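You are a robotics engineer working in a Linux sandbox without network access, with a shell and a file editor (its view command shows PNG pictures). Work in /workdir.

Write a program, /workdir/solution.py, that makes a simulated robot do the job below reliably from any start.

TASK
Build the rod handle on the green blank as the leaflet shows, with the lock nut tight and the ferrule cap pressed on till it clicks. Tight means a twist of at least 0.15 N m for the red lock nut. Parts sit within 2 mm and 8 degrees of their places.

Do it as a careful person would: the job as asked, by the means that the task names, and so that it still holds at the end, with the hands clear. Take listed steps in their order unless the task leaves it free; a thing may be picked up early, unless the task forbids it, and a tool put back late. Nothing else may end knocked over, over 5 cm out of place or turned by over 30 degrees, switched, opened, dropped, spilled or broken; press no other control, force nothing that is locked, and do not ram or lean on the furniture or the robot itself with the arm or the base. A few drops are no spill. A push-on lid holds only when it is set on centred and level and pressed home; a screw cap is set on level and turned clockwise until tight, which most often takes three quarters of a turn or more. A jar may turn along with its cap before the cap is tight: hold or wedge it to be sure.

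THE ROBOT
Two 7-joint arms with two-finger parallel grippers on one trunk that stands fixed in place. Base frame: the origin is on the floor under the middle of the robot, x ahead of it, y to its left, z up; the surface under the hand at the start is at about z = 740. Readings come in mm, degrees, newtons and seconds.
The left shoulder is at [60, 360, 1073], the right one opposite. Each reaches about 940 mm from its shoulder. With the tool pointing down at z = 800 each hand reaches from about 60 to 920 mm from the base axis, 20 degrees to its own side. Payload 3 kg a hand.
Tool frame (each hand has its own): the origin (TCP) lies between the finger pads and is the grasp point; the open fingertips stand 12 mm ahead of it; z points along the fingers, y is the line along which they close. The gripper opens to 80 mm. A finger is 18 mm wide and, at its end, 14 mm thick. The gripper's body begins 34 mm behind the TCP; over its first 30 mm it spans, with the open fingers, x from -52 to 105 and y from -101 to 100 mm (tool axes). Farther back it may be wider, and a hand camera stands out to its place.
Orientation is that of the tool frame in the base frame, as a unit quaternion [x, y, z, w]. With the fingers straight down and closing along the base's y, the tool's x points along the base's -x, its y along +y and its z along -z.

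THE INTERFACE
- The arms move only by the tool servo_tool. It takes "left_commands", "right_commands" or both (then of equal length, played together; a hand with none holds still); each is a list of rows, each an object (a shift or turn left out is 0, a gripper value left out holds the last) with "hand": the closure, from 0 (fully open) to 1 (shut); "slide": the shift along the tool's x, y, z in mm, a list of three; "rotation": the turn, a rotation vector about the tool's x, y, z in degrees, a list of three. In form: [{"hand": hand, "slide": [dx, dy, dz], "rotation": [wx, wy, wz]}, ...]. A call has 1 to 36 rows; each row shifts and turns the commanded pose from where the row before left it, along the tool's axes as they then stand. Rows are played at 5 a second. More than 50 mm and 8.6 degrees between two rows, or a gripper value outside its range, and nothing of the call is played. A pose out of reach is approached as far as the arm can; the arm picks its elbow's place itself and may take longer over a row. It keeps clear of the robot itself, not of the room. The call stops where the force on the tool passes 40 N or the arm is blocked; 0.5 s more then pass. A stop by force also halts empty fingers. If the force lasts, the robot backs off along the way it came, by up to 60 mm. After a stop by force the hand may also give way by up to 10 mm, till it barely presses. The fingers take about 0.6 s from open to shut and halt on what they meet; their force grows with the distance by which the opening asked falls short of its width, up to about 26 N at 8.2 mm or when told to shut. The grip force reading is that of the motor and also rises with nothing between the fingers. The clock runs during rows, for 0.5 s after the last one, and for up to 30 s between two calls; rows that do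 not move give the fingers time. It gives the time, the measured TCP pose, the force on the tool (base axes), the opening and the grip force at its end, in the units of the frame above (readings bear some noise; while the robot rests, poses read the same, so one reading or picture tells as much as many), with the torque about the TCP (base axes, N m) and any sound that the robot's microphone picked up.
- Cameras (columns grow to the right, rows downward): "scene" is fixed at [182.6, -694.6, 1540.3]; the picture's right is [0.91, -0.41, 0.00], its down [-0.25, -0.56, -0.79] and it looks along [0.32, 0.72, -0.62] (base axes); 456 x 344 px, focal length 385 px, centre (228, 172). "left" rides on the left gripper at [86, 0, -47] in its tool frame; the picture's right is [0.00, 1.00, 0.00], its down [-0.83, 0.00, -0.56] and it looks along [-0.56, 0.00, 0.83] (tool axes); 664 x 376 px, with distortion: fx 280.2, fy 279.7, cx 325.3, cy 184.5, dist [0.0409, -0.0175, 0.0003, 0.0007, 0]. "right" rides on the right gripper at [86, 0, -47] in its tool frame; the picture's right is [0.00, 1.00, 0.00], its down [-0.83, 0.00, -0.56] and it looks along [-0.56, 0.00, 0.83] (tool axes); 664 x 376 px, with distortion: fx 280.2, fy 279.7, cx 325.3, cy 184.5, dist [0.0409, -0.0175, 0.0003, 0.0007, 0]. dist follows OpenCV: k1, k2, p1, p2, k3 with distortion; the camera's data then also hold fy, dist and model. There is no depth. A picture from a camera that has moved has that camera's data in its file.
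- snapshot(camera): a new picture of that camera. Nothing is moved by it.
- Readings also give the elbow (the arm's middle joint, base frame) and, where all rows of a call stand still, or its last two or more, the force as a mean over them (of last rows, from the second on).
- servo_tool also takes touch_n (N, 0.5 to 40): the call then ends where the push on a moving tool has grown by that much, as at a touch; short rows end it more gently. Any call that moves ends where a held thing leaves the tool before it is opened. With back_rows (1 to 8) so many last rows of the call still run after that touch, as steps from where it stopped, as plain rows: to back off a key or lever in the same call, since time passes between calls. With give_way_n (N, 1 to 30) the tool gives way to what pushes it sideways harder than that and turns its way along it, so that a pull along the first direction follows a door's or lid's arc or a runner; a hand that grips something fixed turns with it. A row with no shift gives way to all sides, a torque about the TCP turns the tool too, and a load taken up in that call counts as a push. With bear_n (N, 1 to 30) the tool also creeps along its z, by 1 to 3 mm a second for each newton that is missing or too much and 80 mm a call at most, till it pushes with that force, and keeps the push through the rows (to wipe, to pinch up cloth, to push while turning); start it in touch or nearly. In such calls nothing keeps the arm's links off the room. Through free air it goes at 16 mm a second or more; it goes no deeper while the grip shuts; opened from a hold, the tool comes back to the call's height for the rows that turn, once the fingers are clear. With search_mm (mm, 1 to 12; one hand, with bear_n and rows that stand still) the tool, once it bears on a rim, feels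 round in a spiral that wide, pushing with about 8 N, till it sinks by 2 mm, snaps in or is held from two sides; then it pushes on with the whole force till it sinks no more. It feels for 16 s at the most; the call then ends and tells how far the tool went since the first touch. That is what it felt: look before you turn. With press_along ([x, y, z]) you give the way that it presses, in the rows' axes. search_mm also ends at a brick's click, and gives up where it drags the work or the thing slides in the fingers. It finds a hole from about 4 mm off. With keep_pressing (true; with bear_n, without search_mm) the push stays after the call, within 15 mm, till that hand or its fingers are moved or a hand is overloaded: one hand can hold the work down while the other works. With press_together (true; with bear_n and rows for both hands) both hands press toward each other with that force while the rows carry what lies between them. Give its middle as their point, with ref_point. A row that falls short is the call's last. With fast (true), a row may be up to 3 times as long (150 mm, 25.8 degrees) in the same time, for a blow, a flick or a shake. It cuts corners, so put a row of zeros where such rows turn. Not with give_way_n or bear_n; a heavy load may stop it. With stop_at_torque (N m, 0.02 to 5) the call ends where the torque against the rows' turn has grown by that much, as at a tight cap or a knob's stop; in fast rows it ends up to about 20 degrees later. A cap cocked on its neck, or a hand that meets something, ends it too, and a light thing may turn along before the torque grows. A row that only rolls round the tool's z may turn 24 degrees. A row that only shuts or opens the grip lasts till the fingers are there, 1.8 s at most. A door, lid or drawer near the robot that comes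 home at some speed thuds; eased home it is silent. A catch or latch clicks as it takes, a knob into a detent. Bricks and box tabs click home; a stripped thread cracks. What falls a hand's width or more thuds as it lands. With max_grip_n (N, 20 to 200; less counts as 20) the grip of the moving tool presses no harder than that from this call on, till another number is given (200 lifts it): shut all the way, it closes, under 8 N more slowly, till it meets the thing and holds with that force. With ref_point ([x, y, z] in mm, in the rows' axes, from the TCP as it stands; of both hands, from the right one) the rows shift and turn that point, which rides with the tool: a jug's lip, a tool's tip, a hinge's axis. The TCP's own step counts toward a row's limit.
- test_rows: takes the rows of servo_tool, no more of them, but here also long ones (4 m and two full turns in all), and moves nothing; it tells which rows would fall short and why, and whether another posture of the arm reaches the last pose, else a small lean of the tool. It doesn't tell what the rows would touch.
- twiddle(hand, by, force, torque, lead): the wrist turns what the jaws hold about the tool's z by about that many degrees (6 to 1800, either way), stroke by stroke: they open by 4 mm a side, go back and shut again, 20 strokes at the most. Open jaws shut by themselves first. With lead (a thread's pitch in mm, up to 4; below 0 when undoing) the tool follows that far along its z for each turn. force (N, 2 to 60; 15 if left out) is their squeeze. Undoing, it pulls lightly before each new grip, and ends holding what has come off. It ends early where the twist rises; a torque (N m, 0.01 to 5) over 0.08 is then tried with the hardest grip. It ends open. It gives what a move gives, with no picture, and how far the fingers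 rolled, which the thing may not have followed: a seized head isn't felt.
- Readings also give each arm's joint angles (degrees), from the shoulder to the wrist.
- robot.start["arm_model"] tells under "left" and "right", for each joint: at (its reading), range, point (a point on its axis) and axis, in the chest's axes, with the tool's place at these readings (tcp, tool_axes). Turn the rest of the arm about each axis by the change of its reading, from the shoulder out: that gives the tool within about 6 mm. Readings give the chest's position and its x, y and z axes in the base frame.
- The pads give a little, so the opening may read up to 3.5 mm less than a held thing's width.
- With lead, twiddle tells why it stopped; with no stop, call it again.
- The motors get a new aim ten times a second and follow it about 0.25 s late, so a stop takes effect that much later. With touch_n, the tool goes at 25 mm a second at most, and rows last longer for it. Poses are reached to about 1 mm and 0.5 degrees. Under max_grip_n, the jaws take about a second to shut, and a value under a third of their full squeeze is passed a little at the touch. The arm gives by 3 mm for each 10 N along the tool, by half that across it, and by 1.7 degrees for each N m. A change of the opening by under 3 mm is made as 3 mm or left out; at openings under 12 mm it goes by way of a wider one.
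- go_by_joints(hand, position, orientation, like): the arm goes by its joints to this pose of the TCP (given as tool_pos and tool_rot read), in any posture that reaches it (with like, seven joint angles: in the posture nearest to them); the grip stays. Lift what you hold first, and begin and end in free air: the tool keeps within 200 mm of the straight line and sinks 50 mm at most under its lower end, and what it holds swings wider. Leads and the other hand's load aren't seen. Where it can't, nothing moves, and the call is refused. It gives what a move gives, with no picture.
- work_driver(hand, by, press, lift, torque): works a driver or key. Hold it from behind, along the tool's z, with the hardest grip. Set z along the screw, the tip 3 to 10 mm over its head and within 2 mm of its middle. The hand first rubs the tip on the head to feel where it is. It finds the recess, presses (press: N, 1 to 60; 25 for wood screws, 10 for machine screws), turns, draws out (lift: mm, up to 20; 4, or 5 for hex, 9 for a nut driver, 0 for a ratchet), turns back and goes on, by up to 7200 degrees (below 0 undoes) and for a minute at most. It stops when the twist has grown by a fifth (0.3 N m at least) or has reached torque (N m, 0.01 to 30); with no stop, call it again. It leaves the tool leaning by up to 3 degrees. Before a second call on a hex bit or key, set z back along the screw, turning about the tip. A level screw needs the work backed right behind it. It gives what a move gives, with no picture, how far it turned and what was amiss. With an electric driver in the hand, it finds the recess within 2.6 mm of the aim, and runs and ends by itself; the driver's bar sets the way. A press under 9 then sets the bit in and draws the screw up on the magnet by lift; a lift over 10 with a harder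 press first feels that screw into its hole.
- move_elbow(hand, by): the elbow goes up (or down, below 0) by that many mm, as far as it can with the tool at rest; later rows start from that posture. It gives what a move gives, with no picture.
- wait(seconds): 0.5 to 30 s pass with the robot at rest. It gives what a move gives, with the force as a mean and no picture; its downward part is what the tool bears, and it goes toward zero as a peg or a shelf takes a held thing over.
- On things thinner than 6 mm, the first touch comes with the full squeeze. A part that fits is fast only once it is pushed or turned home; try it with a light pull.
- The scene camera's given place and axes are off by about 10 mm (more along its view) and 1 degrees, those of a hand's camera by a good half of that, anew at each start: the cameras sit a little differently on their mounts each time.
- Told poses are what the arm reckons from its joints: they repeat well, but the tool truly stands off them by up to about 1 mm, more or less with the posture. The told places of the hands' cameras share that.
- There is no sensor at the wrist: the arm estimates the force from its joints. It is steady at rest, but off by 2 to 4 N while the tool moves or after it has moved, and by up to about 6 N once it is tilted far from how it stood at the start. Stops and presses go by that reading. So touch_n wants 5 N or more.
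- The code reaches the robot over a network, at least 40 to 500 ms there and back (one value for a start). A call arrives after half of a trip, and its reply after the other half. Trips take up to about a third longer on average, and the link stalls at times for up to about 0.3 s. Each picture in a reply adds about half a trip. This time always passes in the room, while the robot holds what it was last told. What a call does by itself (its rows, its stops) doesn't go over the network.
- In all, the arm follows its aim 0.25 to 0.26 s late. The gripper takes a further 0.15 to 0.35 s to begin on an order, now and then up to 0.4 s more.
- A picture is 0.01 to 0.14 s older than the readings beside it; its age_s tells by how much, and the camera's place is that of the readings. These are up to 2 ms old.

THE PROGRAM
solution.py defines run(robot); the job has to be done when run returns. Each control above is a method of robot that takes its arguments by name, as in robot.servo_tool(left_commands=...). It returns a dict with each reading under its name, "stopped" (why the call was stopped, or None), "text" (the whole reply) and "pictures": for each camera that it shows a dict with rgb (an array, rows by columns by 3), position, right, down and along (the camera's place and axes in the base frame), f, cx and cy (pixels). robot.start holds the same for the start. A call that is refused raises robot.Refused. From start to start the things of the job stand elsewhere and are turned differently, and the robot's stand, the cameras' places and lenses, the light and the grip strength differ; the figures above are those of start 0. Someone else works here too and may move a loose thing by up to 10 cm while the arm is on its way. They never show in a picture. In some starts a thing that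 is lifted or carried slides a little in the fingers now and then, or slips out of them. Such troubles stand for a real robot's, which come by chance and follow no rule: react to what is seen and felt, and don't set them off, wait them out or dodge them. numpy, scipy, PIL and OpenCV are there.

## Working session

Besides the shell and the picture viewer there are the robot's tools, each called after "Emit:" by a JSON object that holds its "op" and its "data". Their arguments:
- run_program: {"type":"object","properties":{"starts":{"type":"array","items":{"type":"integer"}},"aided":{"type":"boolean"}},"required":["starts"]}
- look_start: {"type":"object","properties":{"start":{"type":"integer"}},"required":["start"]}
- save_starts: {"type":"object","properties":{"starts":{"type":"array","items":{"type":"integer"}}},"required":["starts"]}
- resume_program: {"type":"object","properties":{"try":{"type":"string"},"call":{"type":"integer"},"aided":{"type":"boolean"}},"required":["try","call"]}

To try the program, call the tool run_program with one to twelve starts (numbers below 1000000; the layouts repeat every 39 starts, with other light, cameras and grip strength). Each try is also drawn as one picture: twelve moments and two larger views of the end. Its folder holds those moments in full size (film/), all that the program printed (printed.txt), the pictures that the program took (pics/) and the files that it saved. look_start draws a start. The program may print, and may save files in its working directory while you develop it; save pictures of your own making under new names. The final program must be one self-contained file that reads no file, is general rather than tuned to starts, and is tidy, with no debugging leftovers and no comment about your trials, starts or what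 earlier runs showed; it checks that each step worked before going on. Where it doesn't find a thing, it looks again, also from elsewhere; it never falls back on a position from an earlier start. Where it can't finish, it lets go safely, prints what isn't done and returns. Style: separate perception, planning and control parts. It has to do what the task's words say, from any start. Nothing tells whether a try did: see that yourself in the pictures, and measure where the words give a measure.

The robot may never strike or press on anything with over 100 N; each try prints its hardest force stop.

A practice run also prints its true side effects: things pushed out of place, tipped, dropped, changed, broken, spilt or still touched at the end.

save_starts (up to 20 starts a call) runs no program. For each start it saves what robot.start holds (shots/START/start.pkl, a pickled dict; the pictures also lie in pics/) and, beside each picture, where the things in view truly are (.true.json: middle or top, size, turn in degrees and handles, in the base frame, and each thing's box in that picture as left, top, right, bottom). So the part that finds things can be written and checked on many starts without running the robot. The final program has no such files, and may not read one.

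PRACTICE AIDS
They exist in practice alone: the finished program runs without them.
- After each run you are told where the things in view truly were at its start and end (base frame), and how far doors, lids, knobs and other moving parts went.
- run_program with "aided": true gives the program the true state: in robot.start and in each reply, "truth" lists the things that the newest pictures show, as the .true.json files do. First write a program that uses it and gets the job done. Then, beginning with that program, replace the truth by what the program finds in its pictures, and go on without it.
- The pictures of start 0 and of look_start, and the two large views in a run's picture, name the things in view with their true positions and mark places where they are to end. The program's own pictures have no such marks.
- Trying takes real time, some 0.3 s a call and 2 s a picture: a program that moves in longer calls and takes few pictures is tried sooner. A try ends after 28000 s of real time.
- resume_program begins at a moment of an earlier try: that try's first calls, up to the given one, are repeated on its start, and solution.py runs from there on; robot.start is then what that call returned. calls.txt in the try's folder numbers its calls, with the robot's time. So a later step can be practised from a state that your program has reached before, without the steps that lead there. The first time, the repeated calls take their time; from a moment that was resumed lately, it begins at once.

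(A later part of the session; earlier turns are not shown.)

```bash
cd /workdir && cat src/a_head.py src/b_shapes.py src/c_view.py
```

```text
"""Builds the rod handle of the leaflet on the green blank.

Lengths are in mm and angles in degrees; places are in the robot's base frame unless noted.
"""
from collections import namedtuple
from dataclasses import dataclass, field
from functools import cached_property

import cv2
import numpy as np
from scipy.optimize import least_squares
from scipy.spatial.distance import cdist
from scipy.spatial.transform import Rotation

# ======================================================================================
# Geometry
# ======================================================================================

UP = np.array([0.0, 0.0, 1.0])
FINGERS_DOWN = np.diag([-1.0, 1.0, -1.0])
TABLE_Z = 740.0


def unit(v):
    v = np.asarray(v, float)
    return v / np.maximum(np.linalg.norm(v, axis=-1, keepdims=True), 1e-9)


def turn(vector):
    """The rotation matrix of a rotation vector in degrees."""
    return cv2.Rodrigues(np.radians(np.asarray(vector, float)))[0]


def turn_vector(matrix):
    return np.degrees(Rotation.from_matrix(matrix).as_rotvec())


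def tool_axes(yaw, tilt=0.0):
    """Fingers down, then tilted about the closing line (below 0: camera low), then yawed."""
    return turn([0, 0, yaw]) @ turn([0, tilt, 0]) @ FINGERS_DOWN


def axes_along(axis):
    """A rotation that takes z to the given direction by the shortest way."""
    cross = np.cross(UP, axis)
    angle = np.degrees(np.arctan2(np.linalg.norm(cross), axis[2]))
    return turn(angle * (unit(cross) if np.linalg.norm(cross) > 1e-6 else np.array([1.0, 0, 0])))


class Pose(namedtuple("Pose", "p R")):
    """A place and an orientation."""

    def apply(self, points):
        return np.asarray(points, float) @ self.R.T + self.p

    def local(self, points):
        return (np.asarray(points, float) - self.p) @ self.R

    def times(self, other):
        return Pose(self.apply(other.p), self.R @ other.R)

    def inverse(self):
        return Pose(-self.p @ self.R, self.R.T)

    def shifted(self, shift):
        return Pose(self.p + shift, self.R)

    def toward(self, other, share):
        return Pose(self.p + share * (other.p - self.p), self.R @ turn(share * turn_vector(self.R.T @ other.R)))

    def distance(self, other):
        """How far the other pose is shifted and turned."""
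        return np.linalg.norm(other.p - self.p), np.linalg.norm(turn_vector(self.R.T @ other.R))


def standing(x, y, z, yaw=0.0):
    return Pose(np.array([x, y, z], float), turn([0, 0, yaw]))
# ======================================================================================
# The things of the job
# ======================================================================================

OUTLINE_SPACING = 1.6


@dataclass(frozen=True)
class Turned:
    """A turned shape: (height, radius) from its foot up, and the radius of its bore."""
    profile: tuple
    bore: float = 0.0
    blind: bool = False

    @property
    def height(self):
        return self.profile[-1][0]

    @property
    def radius(self):
        return max(r for _, r in self.profile)

    def radius_at(self, z):
        return np.interp(z, *zip(*self.profile))

    def hides(self, points, eye):
        """Which points the shape hides from the eye (all in the shape's own frame)."""
        steps = np.geomspace(0.8, 1.3 * max(self.height, 2 * self.radius), 24)
        path = points[:, None] + steps[:, None] * unit(eye - points)[:, None]
        r, z = np.hypot(path[..., 0], path[..., 1]), path[..., 2]
        hollow = 0.0 if self.blind else self.bore + 0.1
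        return ((z > 0.05) & (z < self.height - 0.05) & (r >= hollow) & (r < self.radius_at(z) - 0.1)).any(axis=1)

    @cached_property
    def rims(self):
        """The points and directions of the circles where two faces meet, those faces' normals, and if it shows."""
        corners = np.array([(0.0, self.bore), *self.profile, (self.height, 0.0 if self.blind else self.bore)])
        after = unit(np.roll(corners, -1, axis=0) - corners)
        rims = []
        for (z, r), first, second in zip(corners, np.roll(after, 1, axis=0), after):
            angle = np.linspace(0, 2 * np.pi, int(2 * np.pi * r / OUTLINE_SPACING), endpoint=False)[:, None]
            out = np.cos(angle) * [1, 0, 0] + np.sin(angle) * [0, 1, 0]
            beside_wider = ((np.linalg.norm(corners - (z, r), axis=1) < 1.7) & (corners[:, 1] > r)).any()
            shows = first @ second < 0.78 and not beside_wider
            rims.append((r * out + z * UP, np.cross(UP, out), first[0] * out - first[1] * UP,
                         second[0] * out - second[1] * UP, np.full(len(angle), shows)))
        return [np.concatenate(values) for values in zip(*rims)]

    def outline(self, eye):
        """Points and directions of the edges that are seen from the eye."""
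        points, directions, first, second, shows = self.rims
        first, second = (((eye - points) * normals).sum(axis=1) > 0 for normals in (first, second))
        edge = (first != second) | (first & shows)
        points, directions = [points[edge]], [directions[edge]]
        away, bearing = np.hypot(eye[0], eye[1]), np.arctan2(eye[1], eye[0])
        for (z0, r0), (z1, r1) in zip(self.profile, self.profile[1:]):
            if z1 - z0 < 2.5:
                continue
            grazing = (r0 + (r1 - r0) / (z1 - z0) * (eye[2] - z0)) / max(away, 1e-6)
            if abs(grazing) >= 1:
                continue
            seen_length = (z1 - z0) * away / np.hypot(away, eye[2] - z1)
            share = np.linspace(0, 1, int(seen_length / OUTLINE_SPACING) + 2)[1:-1, None]
            for angle in bearing + np.array([1, -1]) * np.arccos(grazing):
                low, high = (np.array([r * np.cos(angle), r * np.sin(angle), z]) for z, r in ((z0, r0), (z1, r1)))
                points.append(low + share * (high - low))
                directions.append(0 * share + unit(high - low))
        points, directions = np.vstack(points), np.vstack(directions)
        seen = ~self.hides(points, eye)
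        return points[seen], directions[seen]


class Plate:
    """The square plate that carries the blank."""
    half, height = 54.8, 8.0

    def outline(self, eye, spacing=3.0):
        along = np.arange(5 - self.half, self.half - 4, spacing)[:, None]
        points, directions = [], []
        for out in np.array([[1.0, 0, 0], [0, 1, 0], [-1, 0, 0], [0, -1, 0]]):
            direction = np.cross(UP, out)
            z = 0.0 if eye @ out > self.half else self.height
            points.append(self.half * out + along * direction + z * UP)
            directions.append(0 * along + direction)
        return np.vstack(points), np.vstack(directions)


@dataclass(frozen=True)
class BareBlank:
    """The blank from some height over the table up to its tip."""
    start: float

    def outline(self, eye):
        length = BLANK_HEIGHT - self.start
        rod = Turned(((0, BLANK_RADIUS), (length - 1.5, BLANK_RADIUS), (length, BLANK_RADIUS - 1.5)))
        points, directions = rod.outline(eye - self.start * UP)
        keep = points[:, 2] > 1
        return points[keep] + self.start * UP, directions[keep]


@dataclass(frozen=True)
class Pads:
    """The dark finger pads' front and back edges on the camera's side, in the tool's frame."""
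    opening: float

    def outline(self, eye=None):
        front = np.c_[np.full(14, 8.8), np.linspace(2, 7.5, 14), np.full(14, 9.0)]
        back = np.c_[np.full(18, 8.8), np.full(18, 9.45), np.linspace(-6, 6, 18)]
        points = np.vstack([front, back]) + [0, self.opening / 2, 0]
        directions = np.repeat([[0, 1.0, 0], [0, 0, -1.0]], [14, 18], axis=0)
        return np.vstack([points, points * [1, -1, 1]]), np.vstack([directions, directions * [1, 1, -1]])


PLATE = Plate()
BLANK_HEIGHT, BLANK_RADIUS, CHUCK_HEIGHT = 271.0, 5.85, 26.0


@dataclass(frozen=True)
class Kind:
    """A kind of part.

    tone and leeway: the colour of its top against the table's wood (see tones) and how much that varies;
    hold: the height of the grip over its foot; rise: how much it adds to the handle.
    """
    name: str
    shape: Turned
    tone: tuple
    leeway: tuple
    hold: float
    rise: float
    shiny: bool = False


def ring(radius, height, bevel, bore=6.3):
    return Turned(((0, radius - bevel), (bevel, radius), (height - bevel, radius), (height, radius - bevel)), bore)


BUTT = Kind("rubber butt ring", Turned(((0, 13.5), (1.5, 15.6), (4.5, 17), (14, 17), (18, 15.7)), 6.3),
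            (-0.63, -0.21, -0.32), (0.3, 0.1, 0.13), hold=16, rise=18)
PALE = Kind("pale cork ring", ring(16, 12.7, 0.3), (0.23, -0.03, 0.07), (0.17, 0.07, 0.12), hold=14.5, rise=12.7)
DARK = Kind("dark cork ring", PALE.shape, (-0.63, 0.11, -0.06), (0.3, 0.1, 0.12), hold=14.5, rise=12.7)
TRIM = Kind("gold trim ring", ring(15, 8, 0.8), (0, 0.04, 0.54), (0.45, 0.12, 0.2), hold=14.5, rise=8, shiny=True)
SEAT = Kind("reel seat", Turned(((0, 13), (0.5, 13.5), (14.5, 13.5), (16, 12), (16.01, 10.8), (42, 10.8), (42.01, 9.5),
                                 (73, 9.5), (74, 8.7)), 6.3),
            (-0.5, -0.15, -0.25), (0.45, 0.12, 0.15), hold=60, rise=42, shiny=True)
HOOD = Kind("sliding hood", ring(13.5, 13, 1.0, bore=10.0), (0.3, -0.19, -0.27), (0.45, 0.1, 0.15),
            hold=14.5, rise=13, shiny=True)
NUT = Kind("red lock nut", ring(14, 13, 0.7, bore=10.0), (-0.6, 0.85, -0.05), (0.6, 0.35, 0.22), hold=14.5, rise=19)
GRIP = Kind("tapered fore grip", Turned(((0, 12.8), (2, 14.5), (32.5, 11), (34, 10)), 6.3),
            (-0.64, -0.17, -0.28), (0.3, 0.11, 0.14), hold=22, rise=34)
CHECK = Kind("winding check", Turned(((0, 10.4), (0.6, 11), (5.5, 11), (9, 7.7)), 6.3),
             (-0.2, 0.07, 0.45), (0.5, 0.13, 0.24), hold=14.5, rise=9)
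CAP = Kind("yellow ferrule cap", Turned(((0, 9), (0.5, 9.4), (15, 9.4), (18, 7.5)), 6.1, blind=True),
           (0.08, -0.04, 0.96), (0.35, 0.1, 0.25), hold=17, rise=0)
LEAFLET_ORDER = (BUTT, PALE, DARK, PALE, PALE, DARK, PALE, TRIM, SEAT, HOOD, NUT, GRIP, CHECK, CAP)
KINDS = tuple(dict.fromkeys(LEAFLET_ORDER))
# ======================================================================================
# Perception: pictures and edges
# ======================================================================================

AS_TOLD = Pose(np.zeros(3), np.eye(3))


def tones(rgb):
    """Brightness, red over green and green over blue, as logarithms."""
    r, g, b = np.moveaxis(np.log(np.asarray(rgb, np.float32) + 8), -1, 0)
    return np.stack([(r + g + b) / 3, r - g, g - b], axis=-1)


def paleness(tone):
    return -(tone[..., 1] + tone[..., 2])


def camera_pose(picture):
    axes = np.array([picture["right"], picture["down"], picture["along"]], float).T
    return Pose(np.array(picture["position"], float), Rotation.from_matrix(axes).as_matrix())


class View:
    """A hand camera's picture with the camera's pose and the fingers that stand in it."""

    def __init__(self, picture, tool, opening, mount=AS_TOLD):
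        self.told = camera_pose(picture)
        self.pose, self.tool, self.opening = self.told.times(mount), tool, opening
        self.focal = np.array([picture["f"], picture.get("fy", picture["f"])], float)
        self.centre = np.array([picture["cx"], picture["cy"]], float)
        self.dist = np.array(picture.get("dist", np.zeros(5)), float)
        self.image = cv2.GaussianBlur(np.asarray(picture["rgb"], np.float32), (0, 0), 0.6)
        self.size = np.array(self.image.shape[1::-1])
        level = cv2.GaussianBlur(self.image.mean(axis=2), (0, 0), 2.0)[..., None] + 30
        self.slope = [cv2.Sobel(self.image, cv2.CV_32F, *d, scale=1 / 8) / level for d in ((1, 0), (0, 1))]

    @cached_property
    def tones(self):
        """Each pixel's tones less those of the wood around it."""
        found = tones(self.image)
        coarse = cv2.resize(found, None, fx=0.25, fy=0.25, interpolation=cv2.INTER_AREA)
        warm = paleness(coarse) < -0.35
        usual = np.median(coarse[warm] if warm.any() else coarse.reshape(-1, 3), axis=0)
        wood = (np.abs(coarse - usual) < (0.6, 0.1, 0.13)).all(axis=2).astype(np.float32)[..., None]
        total, share = cv2.GaussianBlur(wood * coarse, (0, 0), 8), cv2.GaussianBlur(wood, (0, 0), 8)[..., None]
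        return found - cv2.resize((total + 0.02 * usual) / (share + 0.02), tuple(self.size))

    @cached_property
    def uncovered(self):
        """1 at the pixels that lie clear of the fingers, of the picture's rim and of what was covered, else 0."""
        mask = np.pad(np.ones(self.size[::-1] - 4, np.float32), 2)
        for low, high in self.fingers(4.0):
            self.cover(self.tool.apply(np.where(list(np.ndindex(2, 2, 2)), high, low)), mask)
        return mask

    def cover(self, points, mask=None):
        """Marks the pixels as covered that a convex thing with these corners takes up."""
        points = points[self.pose.local(points)[:, 2] > 15]
        if len(points):
            hull = cv2.convexHull(self.project(points).astype(np.int32))
            cv2.fillConvexPoly(self.uncovered if mask is None else mask, hull, 0)

    def fingers(self, margin):
        """Opposite corners of the boxes that hold the fingers, in the tool's frame."""
        return [np.array([[-9 - margin, side * (self.opening / 2 - margin), -34],
                          [9 + margin, side * (self.opening / 2 + thick + margin), front + margin]])
                for side in (1, -1) for thick, front in ((15.0, 9.0), (28.0, -8.0))]

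    def pixels(self, in_camera):
        depth = in_camera[..., 2]
        x, y = (np.clip(in_camera[..., i] / np.maximum(depth, 1e-3), -2, 2) for i in (0, 1))
        k1, k2, p1, p2, k3 = self.dist
        r2 = x * x + y * y
        scale = 1 + np.minimum(r2, 3) * (k1 + np.minimum(r2, 3) * (k2 + np.minimum(r2, 3) * k3))
        bent = np.stack([x * scale + 2 * p1 * x * y + p2 * (r2 + 2 * x * x),
                         y * scale + p1 * (r2 + 2 * y * y) + 2 * p2 * x * y], axis=-1)
        return bent * self.focal + self.centre

    def project(self, points):
        return self.pixels(self.pose.local(points))

    def sees(self, points, margin=0.3):
        """Which points are in the picture and not behind the fingers, these grown by the margin."""
        uv = self.project(points)
        seen = ((uv > 2) & (uv < self.size - 3)).all(axis=-1)
        if margin is None:
            return seen
        eye, ends = self.tool.local(self.pose.p), self.tool.local(points)
        rays = np.where(np.abs(ends - eye) < 1e-6, 1e-6, ends - eye)
        for corners in self.fingers(margin):
            a, b = (corners[0] - eye) / rays, (corners[1] - eye) / rays
            enter, leave = np.minimum(a, b).max(axis=-1), np.maximum(a, b).min(axis=-1)
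            seen &= ~((enter < leave) & (enter < 1))
        return seen

    def sample(self, uv, image=None):
        flat = np.asarray(uv, np.float32).reshape(-1, uv.shape[-2], 2)
        values = cv2.remap(self.image if image is None else image, flat, None, cv2.INTER_LINEAR,
                           borderMode=cv2.BORDER_REPLICATE)
        return values.reshape(uv.shape[:-1] + (-1,))

    def tones_at(self, points):
        return self.sample(self.project(points), self.tones)

    def contrast(self, uv, normals):
        """How steeply the colour changes along the normals, as a share of the brightness."""
        change = sum(self.sample(uv, slope) * normals[..., i, None] for i, slope in enumerate(self.slope))
        return np.linalg.norm(change, axis=-1)

    def trace(self, in_camera, directions):
        """The pixels of outline points, and the outline's normals there."""
        uv = self.pixels(in_camera)
        along = unit(self.pixels(in_camera + 0.1 * directions) - uv)
        return uv, along[:, ::-1] * [1, -1]

    def nearest_edges(self, uv, normals, reach):
        """How far along each normal the likeliest edge lies, and its contrast."""
        offsets = np.arange(-reach - 2.0, reach + 2.25, 0.5)
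        line = uv[:, None] + offsets[:, None] * normals[:, None]
        along = (normals[:, ::-1] * [1, -1])[:, None]
        colour = sum(self.sample(line + s * along) for s in (-1, 0, 1)) / 3
        steep = np.linalg.norm(colour[:, 5:-1] - colour[:, 1:-5], axis=-1) / 2
        before, here, after = steep[:, :-2], steep[:, 1:-1], steep[:, 2:]
        near, far = colour[:, :-8].mean(axis=2), colour[:, 8:].mean(axis=2)
        contrast = np.where((here >= before) & (here > after), here / ((near + far) / 2 + 30), 0)
        offsets = offsets[4:-4]
        best = np.arange(len(uv)), (np.sqrt(contrast) * np.exp(-0.5 * (offsets / (0.7 * reach)) ** 2)).argmax(axis=1)
        fine = np.clip(0.25 * (before - after) / np.minimum(before + after - 2 * here, -1e-6), -0.25, 0.25)
        glare = 0.5 * (far - near) / (far + near + 1)  # blur makes the brighter side look wider
        return (offsets + fine + glare)[best], contrast[best]


EDGE_CONTRAST = 0.035
Marks = namedtuple("Marks", "index points edges normals weight")


def edge_weight(contrast):
    return contrast ** 2 / (contrast ** 2 + EDGE_CONTRAST ** 2)


def seen_outline(view, shape, pose, margin=0.3):
    """The outline of a shape at a pose, as far as the view shows it."""
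    points, directions = shape.outline(pose.local(view.pose.p))
    seen = view.sees(pose.apply(points), None if isinstance(shape, Pads) else margin)
    return points[seen], directions[seen]


def outline_scores(view, shape, pose, shifts):
    """How well the shape's outline lies on edges of the picture, for each shift of the pose."""
    points, directions = seen_outline(view, shape, pose)
    if len(points) < 12:
        return np.zeros(len(shifts))
    some = slice(None, None, 1 + len(points) // 120)
    points, directions = pose.apply(points[some]), directions[some] @ pose.R.T
    _, normals = view.trace(view.pose.local(points), directions @ view.pose.R)
    uv = view.project(points + shifts[:, None])
    across, along = view.contrast(uv, normals), view.contrast(uv, normals[:, ::-1] * [1, -1])
    return edge_weight(np.maximum(across - along, 0)).mean(axis=1)


def shift_grid(reach, step, first=(1, 0, 0), second=(0, 1, 0)):
    a, b = np.meshgrid(*2 * [np.arange(-reach, reach + step / 2, step)])
    return a.reshape(-1, 1) * first + b.reshape(-1, 1) * second


def fit_outlines(sightings, place, spread, reaches=(3.0, 2.0, 1.5), start=None):
    """Fits numbers so that outlines fall on the edges of pictures.

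    sightings: (view, shape) pairs; place(numbers, view, shape) gives the shape's pose in that camera's frame;
    spread: how far each number is expected from zero. Gives the numbers and, for each sighting, the
    share of its outline that lies on edges.
    """
    spread = np.asarray(spread, float)
    numbers = np.zeros(len(spread)) if start is None else np.array(start, float)
    support = np.zeros(len(sightings))
    for reach in reaches:
        marks = []
        for index, (view, shape) in enumerate(sightings):
            pose = place(numbers, view, shape)
            points, directions = seen_outline(view, shape, view.pose.times(pose))
            if len(points) >= 8:
                uv, normals = view.trace(pose.apply(points), directions @ pose.R.T)
                offsets, contrast = view.nearest_edges(uv, normals, reach)
                marks.append(Marks(index, points, uv + offsets[:, None] * normals, normals, edge_weight(contrast)))
        if not marks:
            break

        def misses(values):
            return [((sightings[m.index][0].pixels(place(values, *sightings[m.index]).apply(m.points)) - m.edges)
                     * m.normals).sum(axis=1) for m in marks]

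        miss = np.concatenate(misses(numbers))
        slopes = np.array([(np.concatenate(misses(numbers + step)) - miss) / 0.01
                           for step in 0.01 * np.eye(len(numbers))]).T
        change = np.zeros(len(numbers))
        for tolerance in np.geomspace(reach, max(0.25 * reach, 0.4), 5):
            weight = np.concatenate([m.weight for m in marks]) / (1 + ((miss + slopes @ change) / tolerance) ** 2) ** 2
            normal = slopes.T @ (weight[:, None] * slopes) + np.diag(spread ** -2.0)
            change = -np.linalg.solve(normal, slopes.T @ (weight * miss) + numbers / spread ** 2)
        numbers = numbers + change
        for m, miss in zip(marks, misses(numbers)):
            support[m.index] = np.mean(m.weight * np.exp(-0.5 * (miss / 0.6) ** 2))
    return numbers, support
```

```bash
cd /workdir && cat src/d_fixture.py src/e_parts.py src/f_held.py src/h_chain.py
```

```text
# ======================================================================================
# Perception: the plate, the blank and the cameras' mounts
# ======================================================================================

MAP_STEP = 2.0
MAP_X, MAP_Y = np.arange(220.0, 1000, MAP_STEP), np.arange(-720.0, 660, MAP_STEP)


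def map_place(row, column):
    return np.array([MAP_X[0] + row * MAP_STEP, MAP_Y[0] + column * MAP_STEP])


def table_map(view, height):
    """The view's tones laid out on a level plane over the table, and where it sees that plane."""
    points = np.stack(np.broadcast_arrays(MAP_X[:, None], MAP_Y[None, :], TABLE_Z + height), axis=-1).astype(np.float32)
    uv = view.project(points)
    return view.sample(uv, view.tones), view.sample(uv, view.uncovered)[..., 0] > 0.99


def ring_mean(values, inner, outer):
    span = np.arange(-int(outer / MAP_STEP), int(outer / MAP_STEP) + 1) * MAP_STEP
    radius = np.hypot(span[:, None], span[None, :])
    ring = ((radius >= inner) & (radius <= outer)).astype(np.float32)
    return cv2.filter2D(values.astype(np.float32), -1, ring / ring.sum(), borderType=cv2.BORDER_CONSTANT)


def find_plate(view):
    """The plate's pose and how sure that is: a grey square with a bright middle and wood all round."""
    tone, seen = table_map(view, PLATE.height)
    grey, wood = seen & (paleness(tone) > 0.36), seen & (np.abs(paleness(tone)) < 0.22)
    score = ring_mean(grey & (tone[..., 0] < 0.35), 30, 52) * ring_mean(wood, 82, 100) * ring_mean(grey, 0, 52)
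    x, y = map_place(*np.unravel_index(score.argmax(), score.shape))
    shifts = shift_grid(12, 2.0)
    trials = [(outline_scores(view, PLATE, standing(x, y, TABLE_Z, yaw), shifts), yaw) for yaw in range(-45, 45, 3)]
    scores, yaw = max(trials, key=lambda trial: trial[0].max())
    x, y, _ = shifts[scores.argmax()] + (x, y, 0)

    def place(numbers):
        return standing(x + numbers[0], y + numbers[1], TABLE_Z + numbers[2], yaw + numbers[3])

    numbers, support = fit_outlines([(view, PLATE)], lambda n, v, _: v.pose.inverse().times(place(n)), [3, 3, 6, 3])
    return place(numbers), min(score.max(), support[0])


def shift_by_pads(views):
    """Roughly how far the camera sits off its told place, from where the dark pads show."""
    shifts = (shift_grid(20, 1.25) + np.arange(-30, 31, 2.5)[:, None, None] * UP).reshape(-1, 3)
    scores = np.zeros(len(shifts))
    for view in views:
        points, directions = (values[::3] for values in Pads(view.opening).outline())
        tool = view.told.inverse().times(view.tool)
        _, outward = view.trace(tool.apply(points), directions @ tool.R.T)
        uv = view.pixels(tool.apply(points) - shifts[:, None])
        outside, inside = (tones(view.sample(uv + step * outward))[..., 0] for step in (2.5, -2.5))
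        scores += np.minimum(outside - inside, 0.8).mean(axis=1)
    return shifts[scores.argmax()]


def calibrate(views, plate):
    """The camera's offset from its told place, the blank's foot, and how well the views agree with both.

    The views show the pads, the plate and the bare blank from several sides.
    """
    def mount(numbers):
        return Pose(numbers[:3], turn(numbers[3:6]))

    def foot(numbers):
        return Pose(plate.p * [1, 1, 0] + [numbers[6], numbers[7], TABLE_Z], plate.R @ turn([0, 0, numbers[8]]))

    def place(numbers, view, shape):
        return view.told.times(mount(numbers)).inverse().times(view.tool if isinstance(shape, Pads) else foot(numbers))

    def adopt(numbers):
        for view in views:
            view.pose = view.told.times(mount(numbers))

    spread = np.array([8, 8, 12, 0.7, 0.7, 0.7, 10, 10, 2.0])
    rough = np.r_[shift_by_pads(views), np.zeros(6)]
    adopt(rough)
    marks = []
    for view in views:
        pads = Pads(view.opening)
        marks += [(view, pads, point, view.project(view.tool.apply(point))) for point in pads.outline()[0][[0, -1]]]
        for shape, point, step in ((PLATE, PLATE.height * UP, 1.0), (BareBlank(150.0), BLANK_HEIGHT * UP, 0.6)):
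            if view.sees(foot(rough).apply(point)):
                shifts = shift_grid(20, step)
                shift = shifts[outline_scores(view, shape, foot(rough), shifts).argmax()]
                marks.append((view, shape, point, view.project(foot(rough).apply(point) + shift)))

    def misses(numbers):
        return np.concatenate([view.pixels(place(numbers, view, shape).apply(point)) - uv
                               for view, shape, point, uv in marks] + [numbers / spread])

    numbers = least_squares(misses, rough, loss="soft_l1").x
    sightings = [(view, shape) for view in views for shape in (Pads(view.opening), PLATE, BareBlank(CHUCK_HEIGHT + 10))]
    for reaches in ((6.0, 4.0, 3.0), (2.0, 1.5)):
        adopt(numbers)
        numbers, support = fit_outlines(sightings, place, spread, reaches, start=numbers)
    adopt(numbers)
    return mount(numbers), foot(numbers), support.reshape(-1, 3)
# ======================================================================================
# Perception: the loose parts
# ======================================================================================

Part = namedtuple("Part", "kind pose score")
PART_SCORE = 0.36


def circle(radius, z, count=24):
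    angle = np.linspace(0, 2 * np.pi, count, endpoint=False)
    return np.c_[radius * np.cos(angle), radius * np.sin(angle), np.full(count, z)]


def likeness(kind, tone):
    """From 0 to 1, how much tones look like the kind's top."""
    match = np.exp(-0.5 * (((tone - np.float32(kind.tone)) / np.float32(kind.leeway)) ** 2).sum(axis=-1))
    return np.maximum(match, 0.8 * np.clip((tone[..., 0] - 0.35) / 0.15, 0, 1)) if kind.shiny else match


def darkness(tone):
    return np.clip((-tone[..., 0] - 0.2) / 0.7, 0, 1)


def woodness(tone):
    """From 0 to 1, how much tones look like wood, lit or in shade."""
    return np.exp(-0.5 * ((tone[..., 1:] / (0.09, 0.14)) ** 2).sum(axis=-1)) * np.clip((tone[..., 0] + 1.1) / 0.5, 0, 1)


def top_radii(shape):
    """The radii between which a part's top shows its own colour."""
    outer, inner = shape.profile[-1][1], 0.0 if shape.blind else shape.bore
    return inner + 0.3 * (outer - inner), inner + 0.75 * (outer - inner)


def likely_places(view, kinds):
    """Where the view shows a ring of some kind's colour and size, with a dark hole if it has one."""
    maps = {height: table_map(view, height) for height in {round(kind.shape.height) for kind in kinds}}
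    for kind in kinds:
        tone, seen = maps[round(kind.shape.height)]
        like, (inner, outer), rim = likeness(kind, tone) * seen, top_radii(kind.shape), kind.shape.radius
        score = ring_mean(like, inner - 0.8, outer + 0.8) * ring_mean(woodness(tone) * seen, rim + 4, rim + 12)
        if not kind.shape.blind:
            score *= ring_mean(darkness(tone), 0, 3)
        rows, columns = np.nonzero((score == cv2.dilate(score, np.ones((13, 13)))) & (score > 0.04))
        for i in np.argsort(-score[rows, columns])[:LEAFLET_ORDER.count(kind) + 3]:
            yield kind, standing(*map_place(rows[i], columns[i]), TABLE_Z)


def colour_score(view, kind, pose):
    """From 0 to 1, how well the colours at and around a standing part agree with its kind."""
    shape = kind.shape
    top = np.vstack([circle(radius, shape.height) for radius in top_radii(shape)])
    score = np.sqrt(np.mean(likeness(kind, view.tones_at(pose.apply(top)))))
    if not shape.blind:
        score *= 0.2 + 0.8 * np.max(darkness(view.tones_at(pose.apply(circle(0.5 * shape.bore, shape.height, 8)))))
    around = np.vstack([circle(r + 4.5, z) for z, r in (shape.profile[0], shape.profile[-1])])
    eye = pose.local(view.pose.p)
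    grown = Turned(tuple((z, r + 3) for z, r in shape.profile))
    around = around[~grown.hides(around, eye) & ~grown.hides(around, 2 * around - eye)]
    return score * (0.3 + 0.7 * np.mean(woodness(view.tones_at(pose.apply(around))))) if len(around) else score


def shows_part(view, kind, pose):
    points = pose.apply(np.vstack([circle(r, z, 8) for z, r in (kind.shape.profile[0], kind.shape.profile[-1])]))
    return view.sample(view.project(points), view.uncovered).mean() > 0.8


def measure_part(views, kind, pose, reaches=(2.5, 1.5)):
    """A standing part near the pose, fitted to the views that show it, and scored by the best two."""
    views = [view for view in views if shows_part(view, kind, pose)]
    if not views:
        return Part(kind, pose, 0.0)
    shift, support = fit_outlines([(view, kind.shape) for view in views],
                                  lambda n, view, _: view.pose.inverse().times(pose.shifted([n[0], n[1], 0])), [3, 3], reaches)
    pose = pose.shifted([*shift, 0])
    scores = sorted(np.sqrt(share) * colour_score(view, kind, pose) for view, share in zip(views, support))
    return Part(kind, pose, float(np.mean(scores[-2:])))


def find_parts(views, kinds=KINDS):
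    """The standing parts that the views show, likeliest first; of two at one place only the likelier."""
    tried = []
    for view in views:
        for kind, pose in likely_places(view, kinds):
            if not any(part.kind is kind and part.pose.distance(pose)[0] < 4 for part in tried):
                tried.append(measure_part(views, kind, pose))
    parts = []
    for part in sorted(tried, key=lambda part: -part.score):
        if part.score > 0.7 * PART_SCORE and not any(explains(better, part, views) for better in parts):
            parts.append(part)
    return parts


def explains(better, part, views):
    """Whether a part may be no more than another reading of a better one."""
    if np.linalg.norm(part.pose.p - better.pose.p) < part.kind.shape.radius + better.kind.shape.radius - 4:
        return True
    tops = np.array([thing.pose.apply(thing.kind.shape.height * UP) for thing in (better, part)])
    in_line = any(shows_part(view, part.kind, part.pose) and np.linalg.norm(np.subtract(*view.project(tops))) < 7
                  for view in views)
    return in_line and part.score < max(PART_SCORE, 0.75 * better.score)


def cover_fixture(view, foot, built):
    """Keeps the blank, and what is built on it up to that height, out of the search for parts."""
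    for radius, low, high in ((24, 8, CHUCK_HEIGHT), (18, CHUCK_HEIGHT, built), (7.5, built, BLANK_HEIGHT)):
        for z0, z1 in zip(np.linspace(low, high, 5), np.linspace(low, high, 5)[1:]):
            view.cover(foot.apply(np.vstack([circle(radius, z, 12) for z in (z0, z1)])))


def find_backdrop(views, foot):
    """The map's cells at and behind the foot of whatever stands pale and wide at the back: leaflets and the wall."""
    pale, wood = np.zeros((2, len(MAP_X), len(MAP_Y)), bool)
    for view in views:
        tone, seen = table_map(view, 0.0)
        pale |= seen & (paleness(tone) > 0.3)
        wood |= seen & (woodness(tone) > 0.5)
    standing_there = (pale & ~wood & (MAP_X[:, None] > foot.p[0] + 70)).astype(np.uint8)
    standing_there = cv2.morphologyEx(standing_there, cv2.MORPH_OPEN, np.ones((2, 27), np.uint8))
    return np.maximum.accumulate(cv2.dilate(standing_there, np.ones((3, 5), np.uint8)), axis=0) > 0
# ======================================================================================
# Perception: a part in the fingers, and the handle on the blank
# ======================================================================================


def measure_held(view, kind, expected):
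    """A held part's pose in the tool's frame, and the share of its outline that the picture bears out.

    Between flat pads it can only have shifted along them and turned about the closing line.
    """
    def held(numbers):
        return Pose(np.array([numbers[0], 0, numbers[1]]), turn([0, numbers[2], 0])).times(expected)

    shifts, trials = shift_grid(10, 0.8, (1, 0, 0), (0, 0, 1)), []
    for pitch in range(-24, 25, 4):
        scores = outline_scores(view, kind.shape, view.tool.times(held([0, 0, pitch])), shifts @ view.tool.R.T)
        scores -= 0.004 * np.linalg.norm(shifts, axis=1) + 0.002 * abs(pitch)
        trials.append((scores.max(), [*shifts[scores.argmax(), [0, 2]], pitch]))
    camera = view.pose.inverse().times(view.tool)
    numbers, support = fit_outlines([(view, kind.shape)], lambda n, *_: camera.times(held(n)), [3, 3, 4],
                                    start=max(trials)[1])
    return held(numbers), support[0]


def measure_blank(view, foot, bare_from):
    """The blank's foot as this view places it, and the share of its outline that the picture bears out."""
    def place(numbers):
        return foot.shifted([numbers[0], numbers[1], 0])

    numbers, support = fit_outlines([(view, BareBlank(bare_from))], lambda n, *_: view.pose.inverse().times(place(n)), [0.7, 0.7])
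    return place(numbers), support[0]
# ======================================================================================
# Planning: the arms' reach and bulk
# ======================================================================================

Posture = namedtuple("Posture", "points axes p R")
Balls = namedtuple("Balls", "centres radii")
WRIST_BEHIND, WRIST_ASIDE, EASY_STRETCH = 207.0, 88.0, 698.0

HAND_BALLS = np.array(
    [(0, y, z, 20) for y in np.linspace(-81, 81, 11) for z in (-54, -80)]  # body
    + [(-36, 0, -63, 17), (-30, 0, -76, 20)]  # the block on its back
    + [(93, y, -62, 21) for y in (-9, 9)] + [(72, 0, -85, 14), (52, 0, -100, 14)]  # camera and stalk
    + [(0, 52, -128, 36)] + [(0, 0, z, 48) for z in (-130, -170, -210, -250)], float)  # wrist


def finger_points(opening):
    """Points all over the two fingers, in the tool's frame."""
    tip = [(x, y, z) for x in np.linspace(-9, 9, 5) for y in np.linspace(0, 15, 4) for z in (12, 2, -8)]
    root = [(x, y, z) for x in (-10, 0, 10) for y in (0, 21, 28) for z in (-8, -21, -34)]
    points = np.array(tip + root) + [0, opening / 2, 0]
    return np.vstack([points, points * [1, -1, 1]])


def carried(points, p, R):
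    """Points of the tool's frame at each of many poses."""
    return points @ R.transpose(0, 2, 1) + p[:, None]


def link_balls(posture):
    """Balls that hold the upper arm and the forearm at each of many postures."""
    shoulder, elbow, wrist = (posture.points[:, i] for i in (1, 3, 4))
    forearm, side = posture.axes[:, 4], posture.axes[:, 5]
    back = forearm * np.sign(((elbow - wrist) * forearm).sum(axis=1, keepdims=True))
    balls = [(wrist, 52), (wrist + 40 * side, 52), (wrist + 80 * side, 50), (wrist + 50 * back + 78 * side, 45),
             (wrist + 100 * back + 75 * side, 40), (wrist + 150 * back + 50 * side, 48), (wrist + 200 * back + 20 * side, 55),
             (wrist + 290 * back, 62), (elbow, 95), ((elbow + shoulder) / 2, 80)]
    return Balls(np.stack([centre for centre, _ in balls], axis=1), np.array([radius for _, radius in balls], float))


class Chain:
    """An arm's kinematics, for many postures at once."""

    def __init__(self, model, chest):
        self.home = np.array(model["at"], float)
        self.range = np.array(model["range"], float)
        self.points = chest.apply(model["point"])
        self.axes = unit(np.array(model["axis"], float) @ chest.R.T)
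        self.tool = chest.times(Pose(np.array(model["tcp"], float), np.array(model["tool_axes"], float).T))
        self.shoulder = self.points[1]
        self.skew = np.array([np.cross(np.eye(3), axis) for axis in self.axes])

    def bearing(self, place):
        return np.degrees(np.arctan2(place[..., 1] - self.shoulder[1], place[..., 0] - self.shoulder[0]))

    def forward(self, joints):
        angle = np.radians(joints - self.home)[:, :, None, None]
        turns = np.eye(3) + np.sin(angle) * self.skew + (1 - np.cos(angle)) * (self.skew @ self.skew)
        R, shift = np.broadcast_to(np.eye(3), (len(joints), 3, 3)), 0.0
        points, axes = np.empty((2, len(joints), 7, 3))
        for i in range(7):
            points[:, i], axes[:, i] = R @ self.points[i] + shift, R @ self.axes[i]
            R = R @ turns[:, i]
            shift = points[:, i] - R @ self.points[i]
        return Posture(points, axes, R @ self.tool.p + shift, R @ self.tool.R)

    def follow(self, joints, p, R, rounds=3, swivel=None):
        """The least change of the joints that brings the tool to the poses, and by how many mm it misses.

        With a swivel, the third joint is drawn toward that angle as far as the pose leaves it free.
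        """
        lever = 300.0
        for remaining in range(rounds, -1, -1):
            now = self.forward(joints)
            miss = np.concatenate([(p - now.p) / lever, np.cross(now.R, R, axis=-2).sum(axis=-1) / 2], axis=1)
            if not remaining:
                return joints, np.linalg.norm(p - now.p, axis=1) + lever * np.linalg.norm(R - now.R, axis=(1, 2)) / 1.4
            rates = np.concatenate([np.cross(now.axes, now.p[:, None] - now.points) / lever, now.axes], axis=2)
            wish = np.zeros_like(joints)
            if swivel is not None and remaining > 3:
                wish[:, 2] = np.clip(np.radians(swivel - joints[:, 2]), -0.3, 0.3)
            normal = rates.transpose(0, 2, 1) @ rates + 3e-4 * np.eye(6)
            wanted = miss - (wish[:, None] @ rates)[:, 0]
            step = wish + (rates @ np.linalg.solve(normal, wanted[..., None]))[..., 0]
            joints = joints + np.degrees(step / np.maximum(1, np.abs(step).max(axis=1, keepdims=True) / 0.35))
            joints[:, 3] = np.maximum(joints[:, 3], 30)

    def solve(self, p, R, swivel):
        """Elbow-up joint angles for the poses, and by how many mm they miss."""
        joints = np.tile([0.0, 25, 0, 95, 0, 60, 0], (len(p), 1))
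        joints[:, 0] = self.axes[0, 2] * self.bearing(p - WRIST_BEHIND * R[:, :, 2])
        rest = self.forward(joints).R.transpose(0, 2, 1) @ R
        roll = np.arctan2(rest[:, 1, 0] - rest[:, 0, 1], rest[:, 0, 0] + rest[:, 1, 1])
        joints[:, 6] = np.degrees(roll) * (self.axes[6] @ self.tool.R[:, 2])
        joints, miss = self.follow(joints, p, R, 18, swivel)
        middle = self.range.mean(axis=1)
        return (joints - middle + 180) % 360 - 180 + middle, miss

    def stretch(self, p, R):
        """The least distance between shoulder and wrist that the poses need."""
        to_shoulder = self.shoulder - p + WRIST_BEHIND * R[:, :, 2]
        along = (to_shoulder * R[:, :, 2]).sum(axis=1)
        return np.hypot(along, np.sqrt((to_shoulder ** 2).sum(axis=1) - along ** 2) - WRIST_ASIDE)

    def drawn_in(self, p, R, stretch=EASY_STRETCH):
        """The places, drawn in level toward the shoulder until they need no more than that stretch."""
        for _ in range(4):
            p = p + np.maximum(self.stretch(p, R) - stretch, 0)[:, None] * unit((self.shoulder - p) * [1, 1, 0])
        return p

    def slack(self, joints):
        """How many degrees the joints keep from their ends and from a fully stretched elbow."""
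        ends = np.minimum(joints - self.range[:, 0], self.range[:, 1] - joints).min(axis=1)
        return np.minimum(ends, joints[:, 3] - 32)

    def balls(self, joints):
        """Balls that hold the whole arm but for its fingers, at one posture."""
        posture = self.forward(joints[None])
        links = link_balls(posture)
        return Balls(np.vstack([carried(HAND_BALLS[:, :3], posture.p, posture.R)[0], links.centres[0]]),
                     np.r_[HAND_BALLS[:, 3], links.radii])
```

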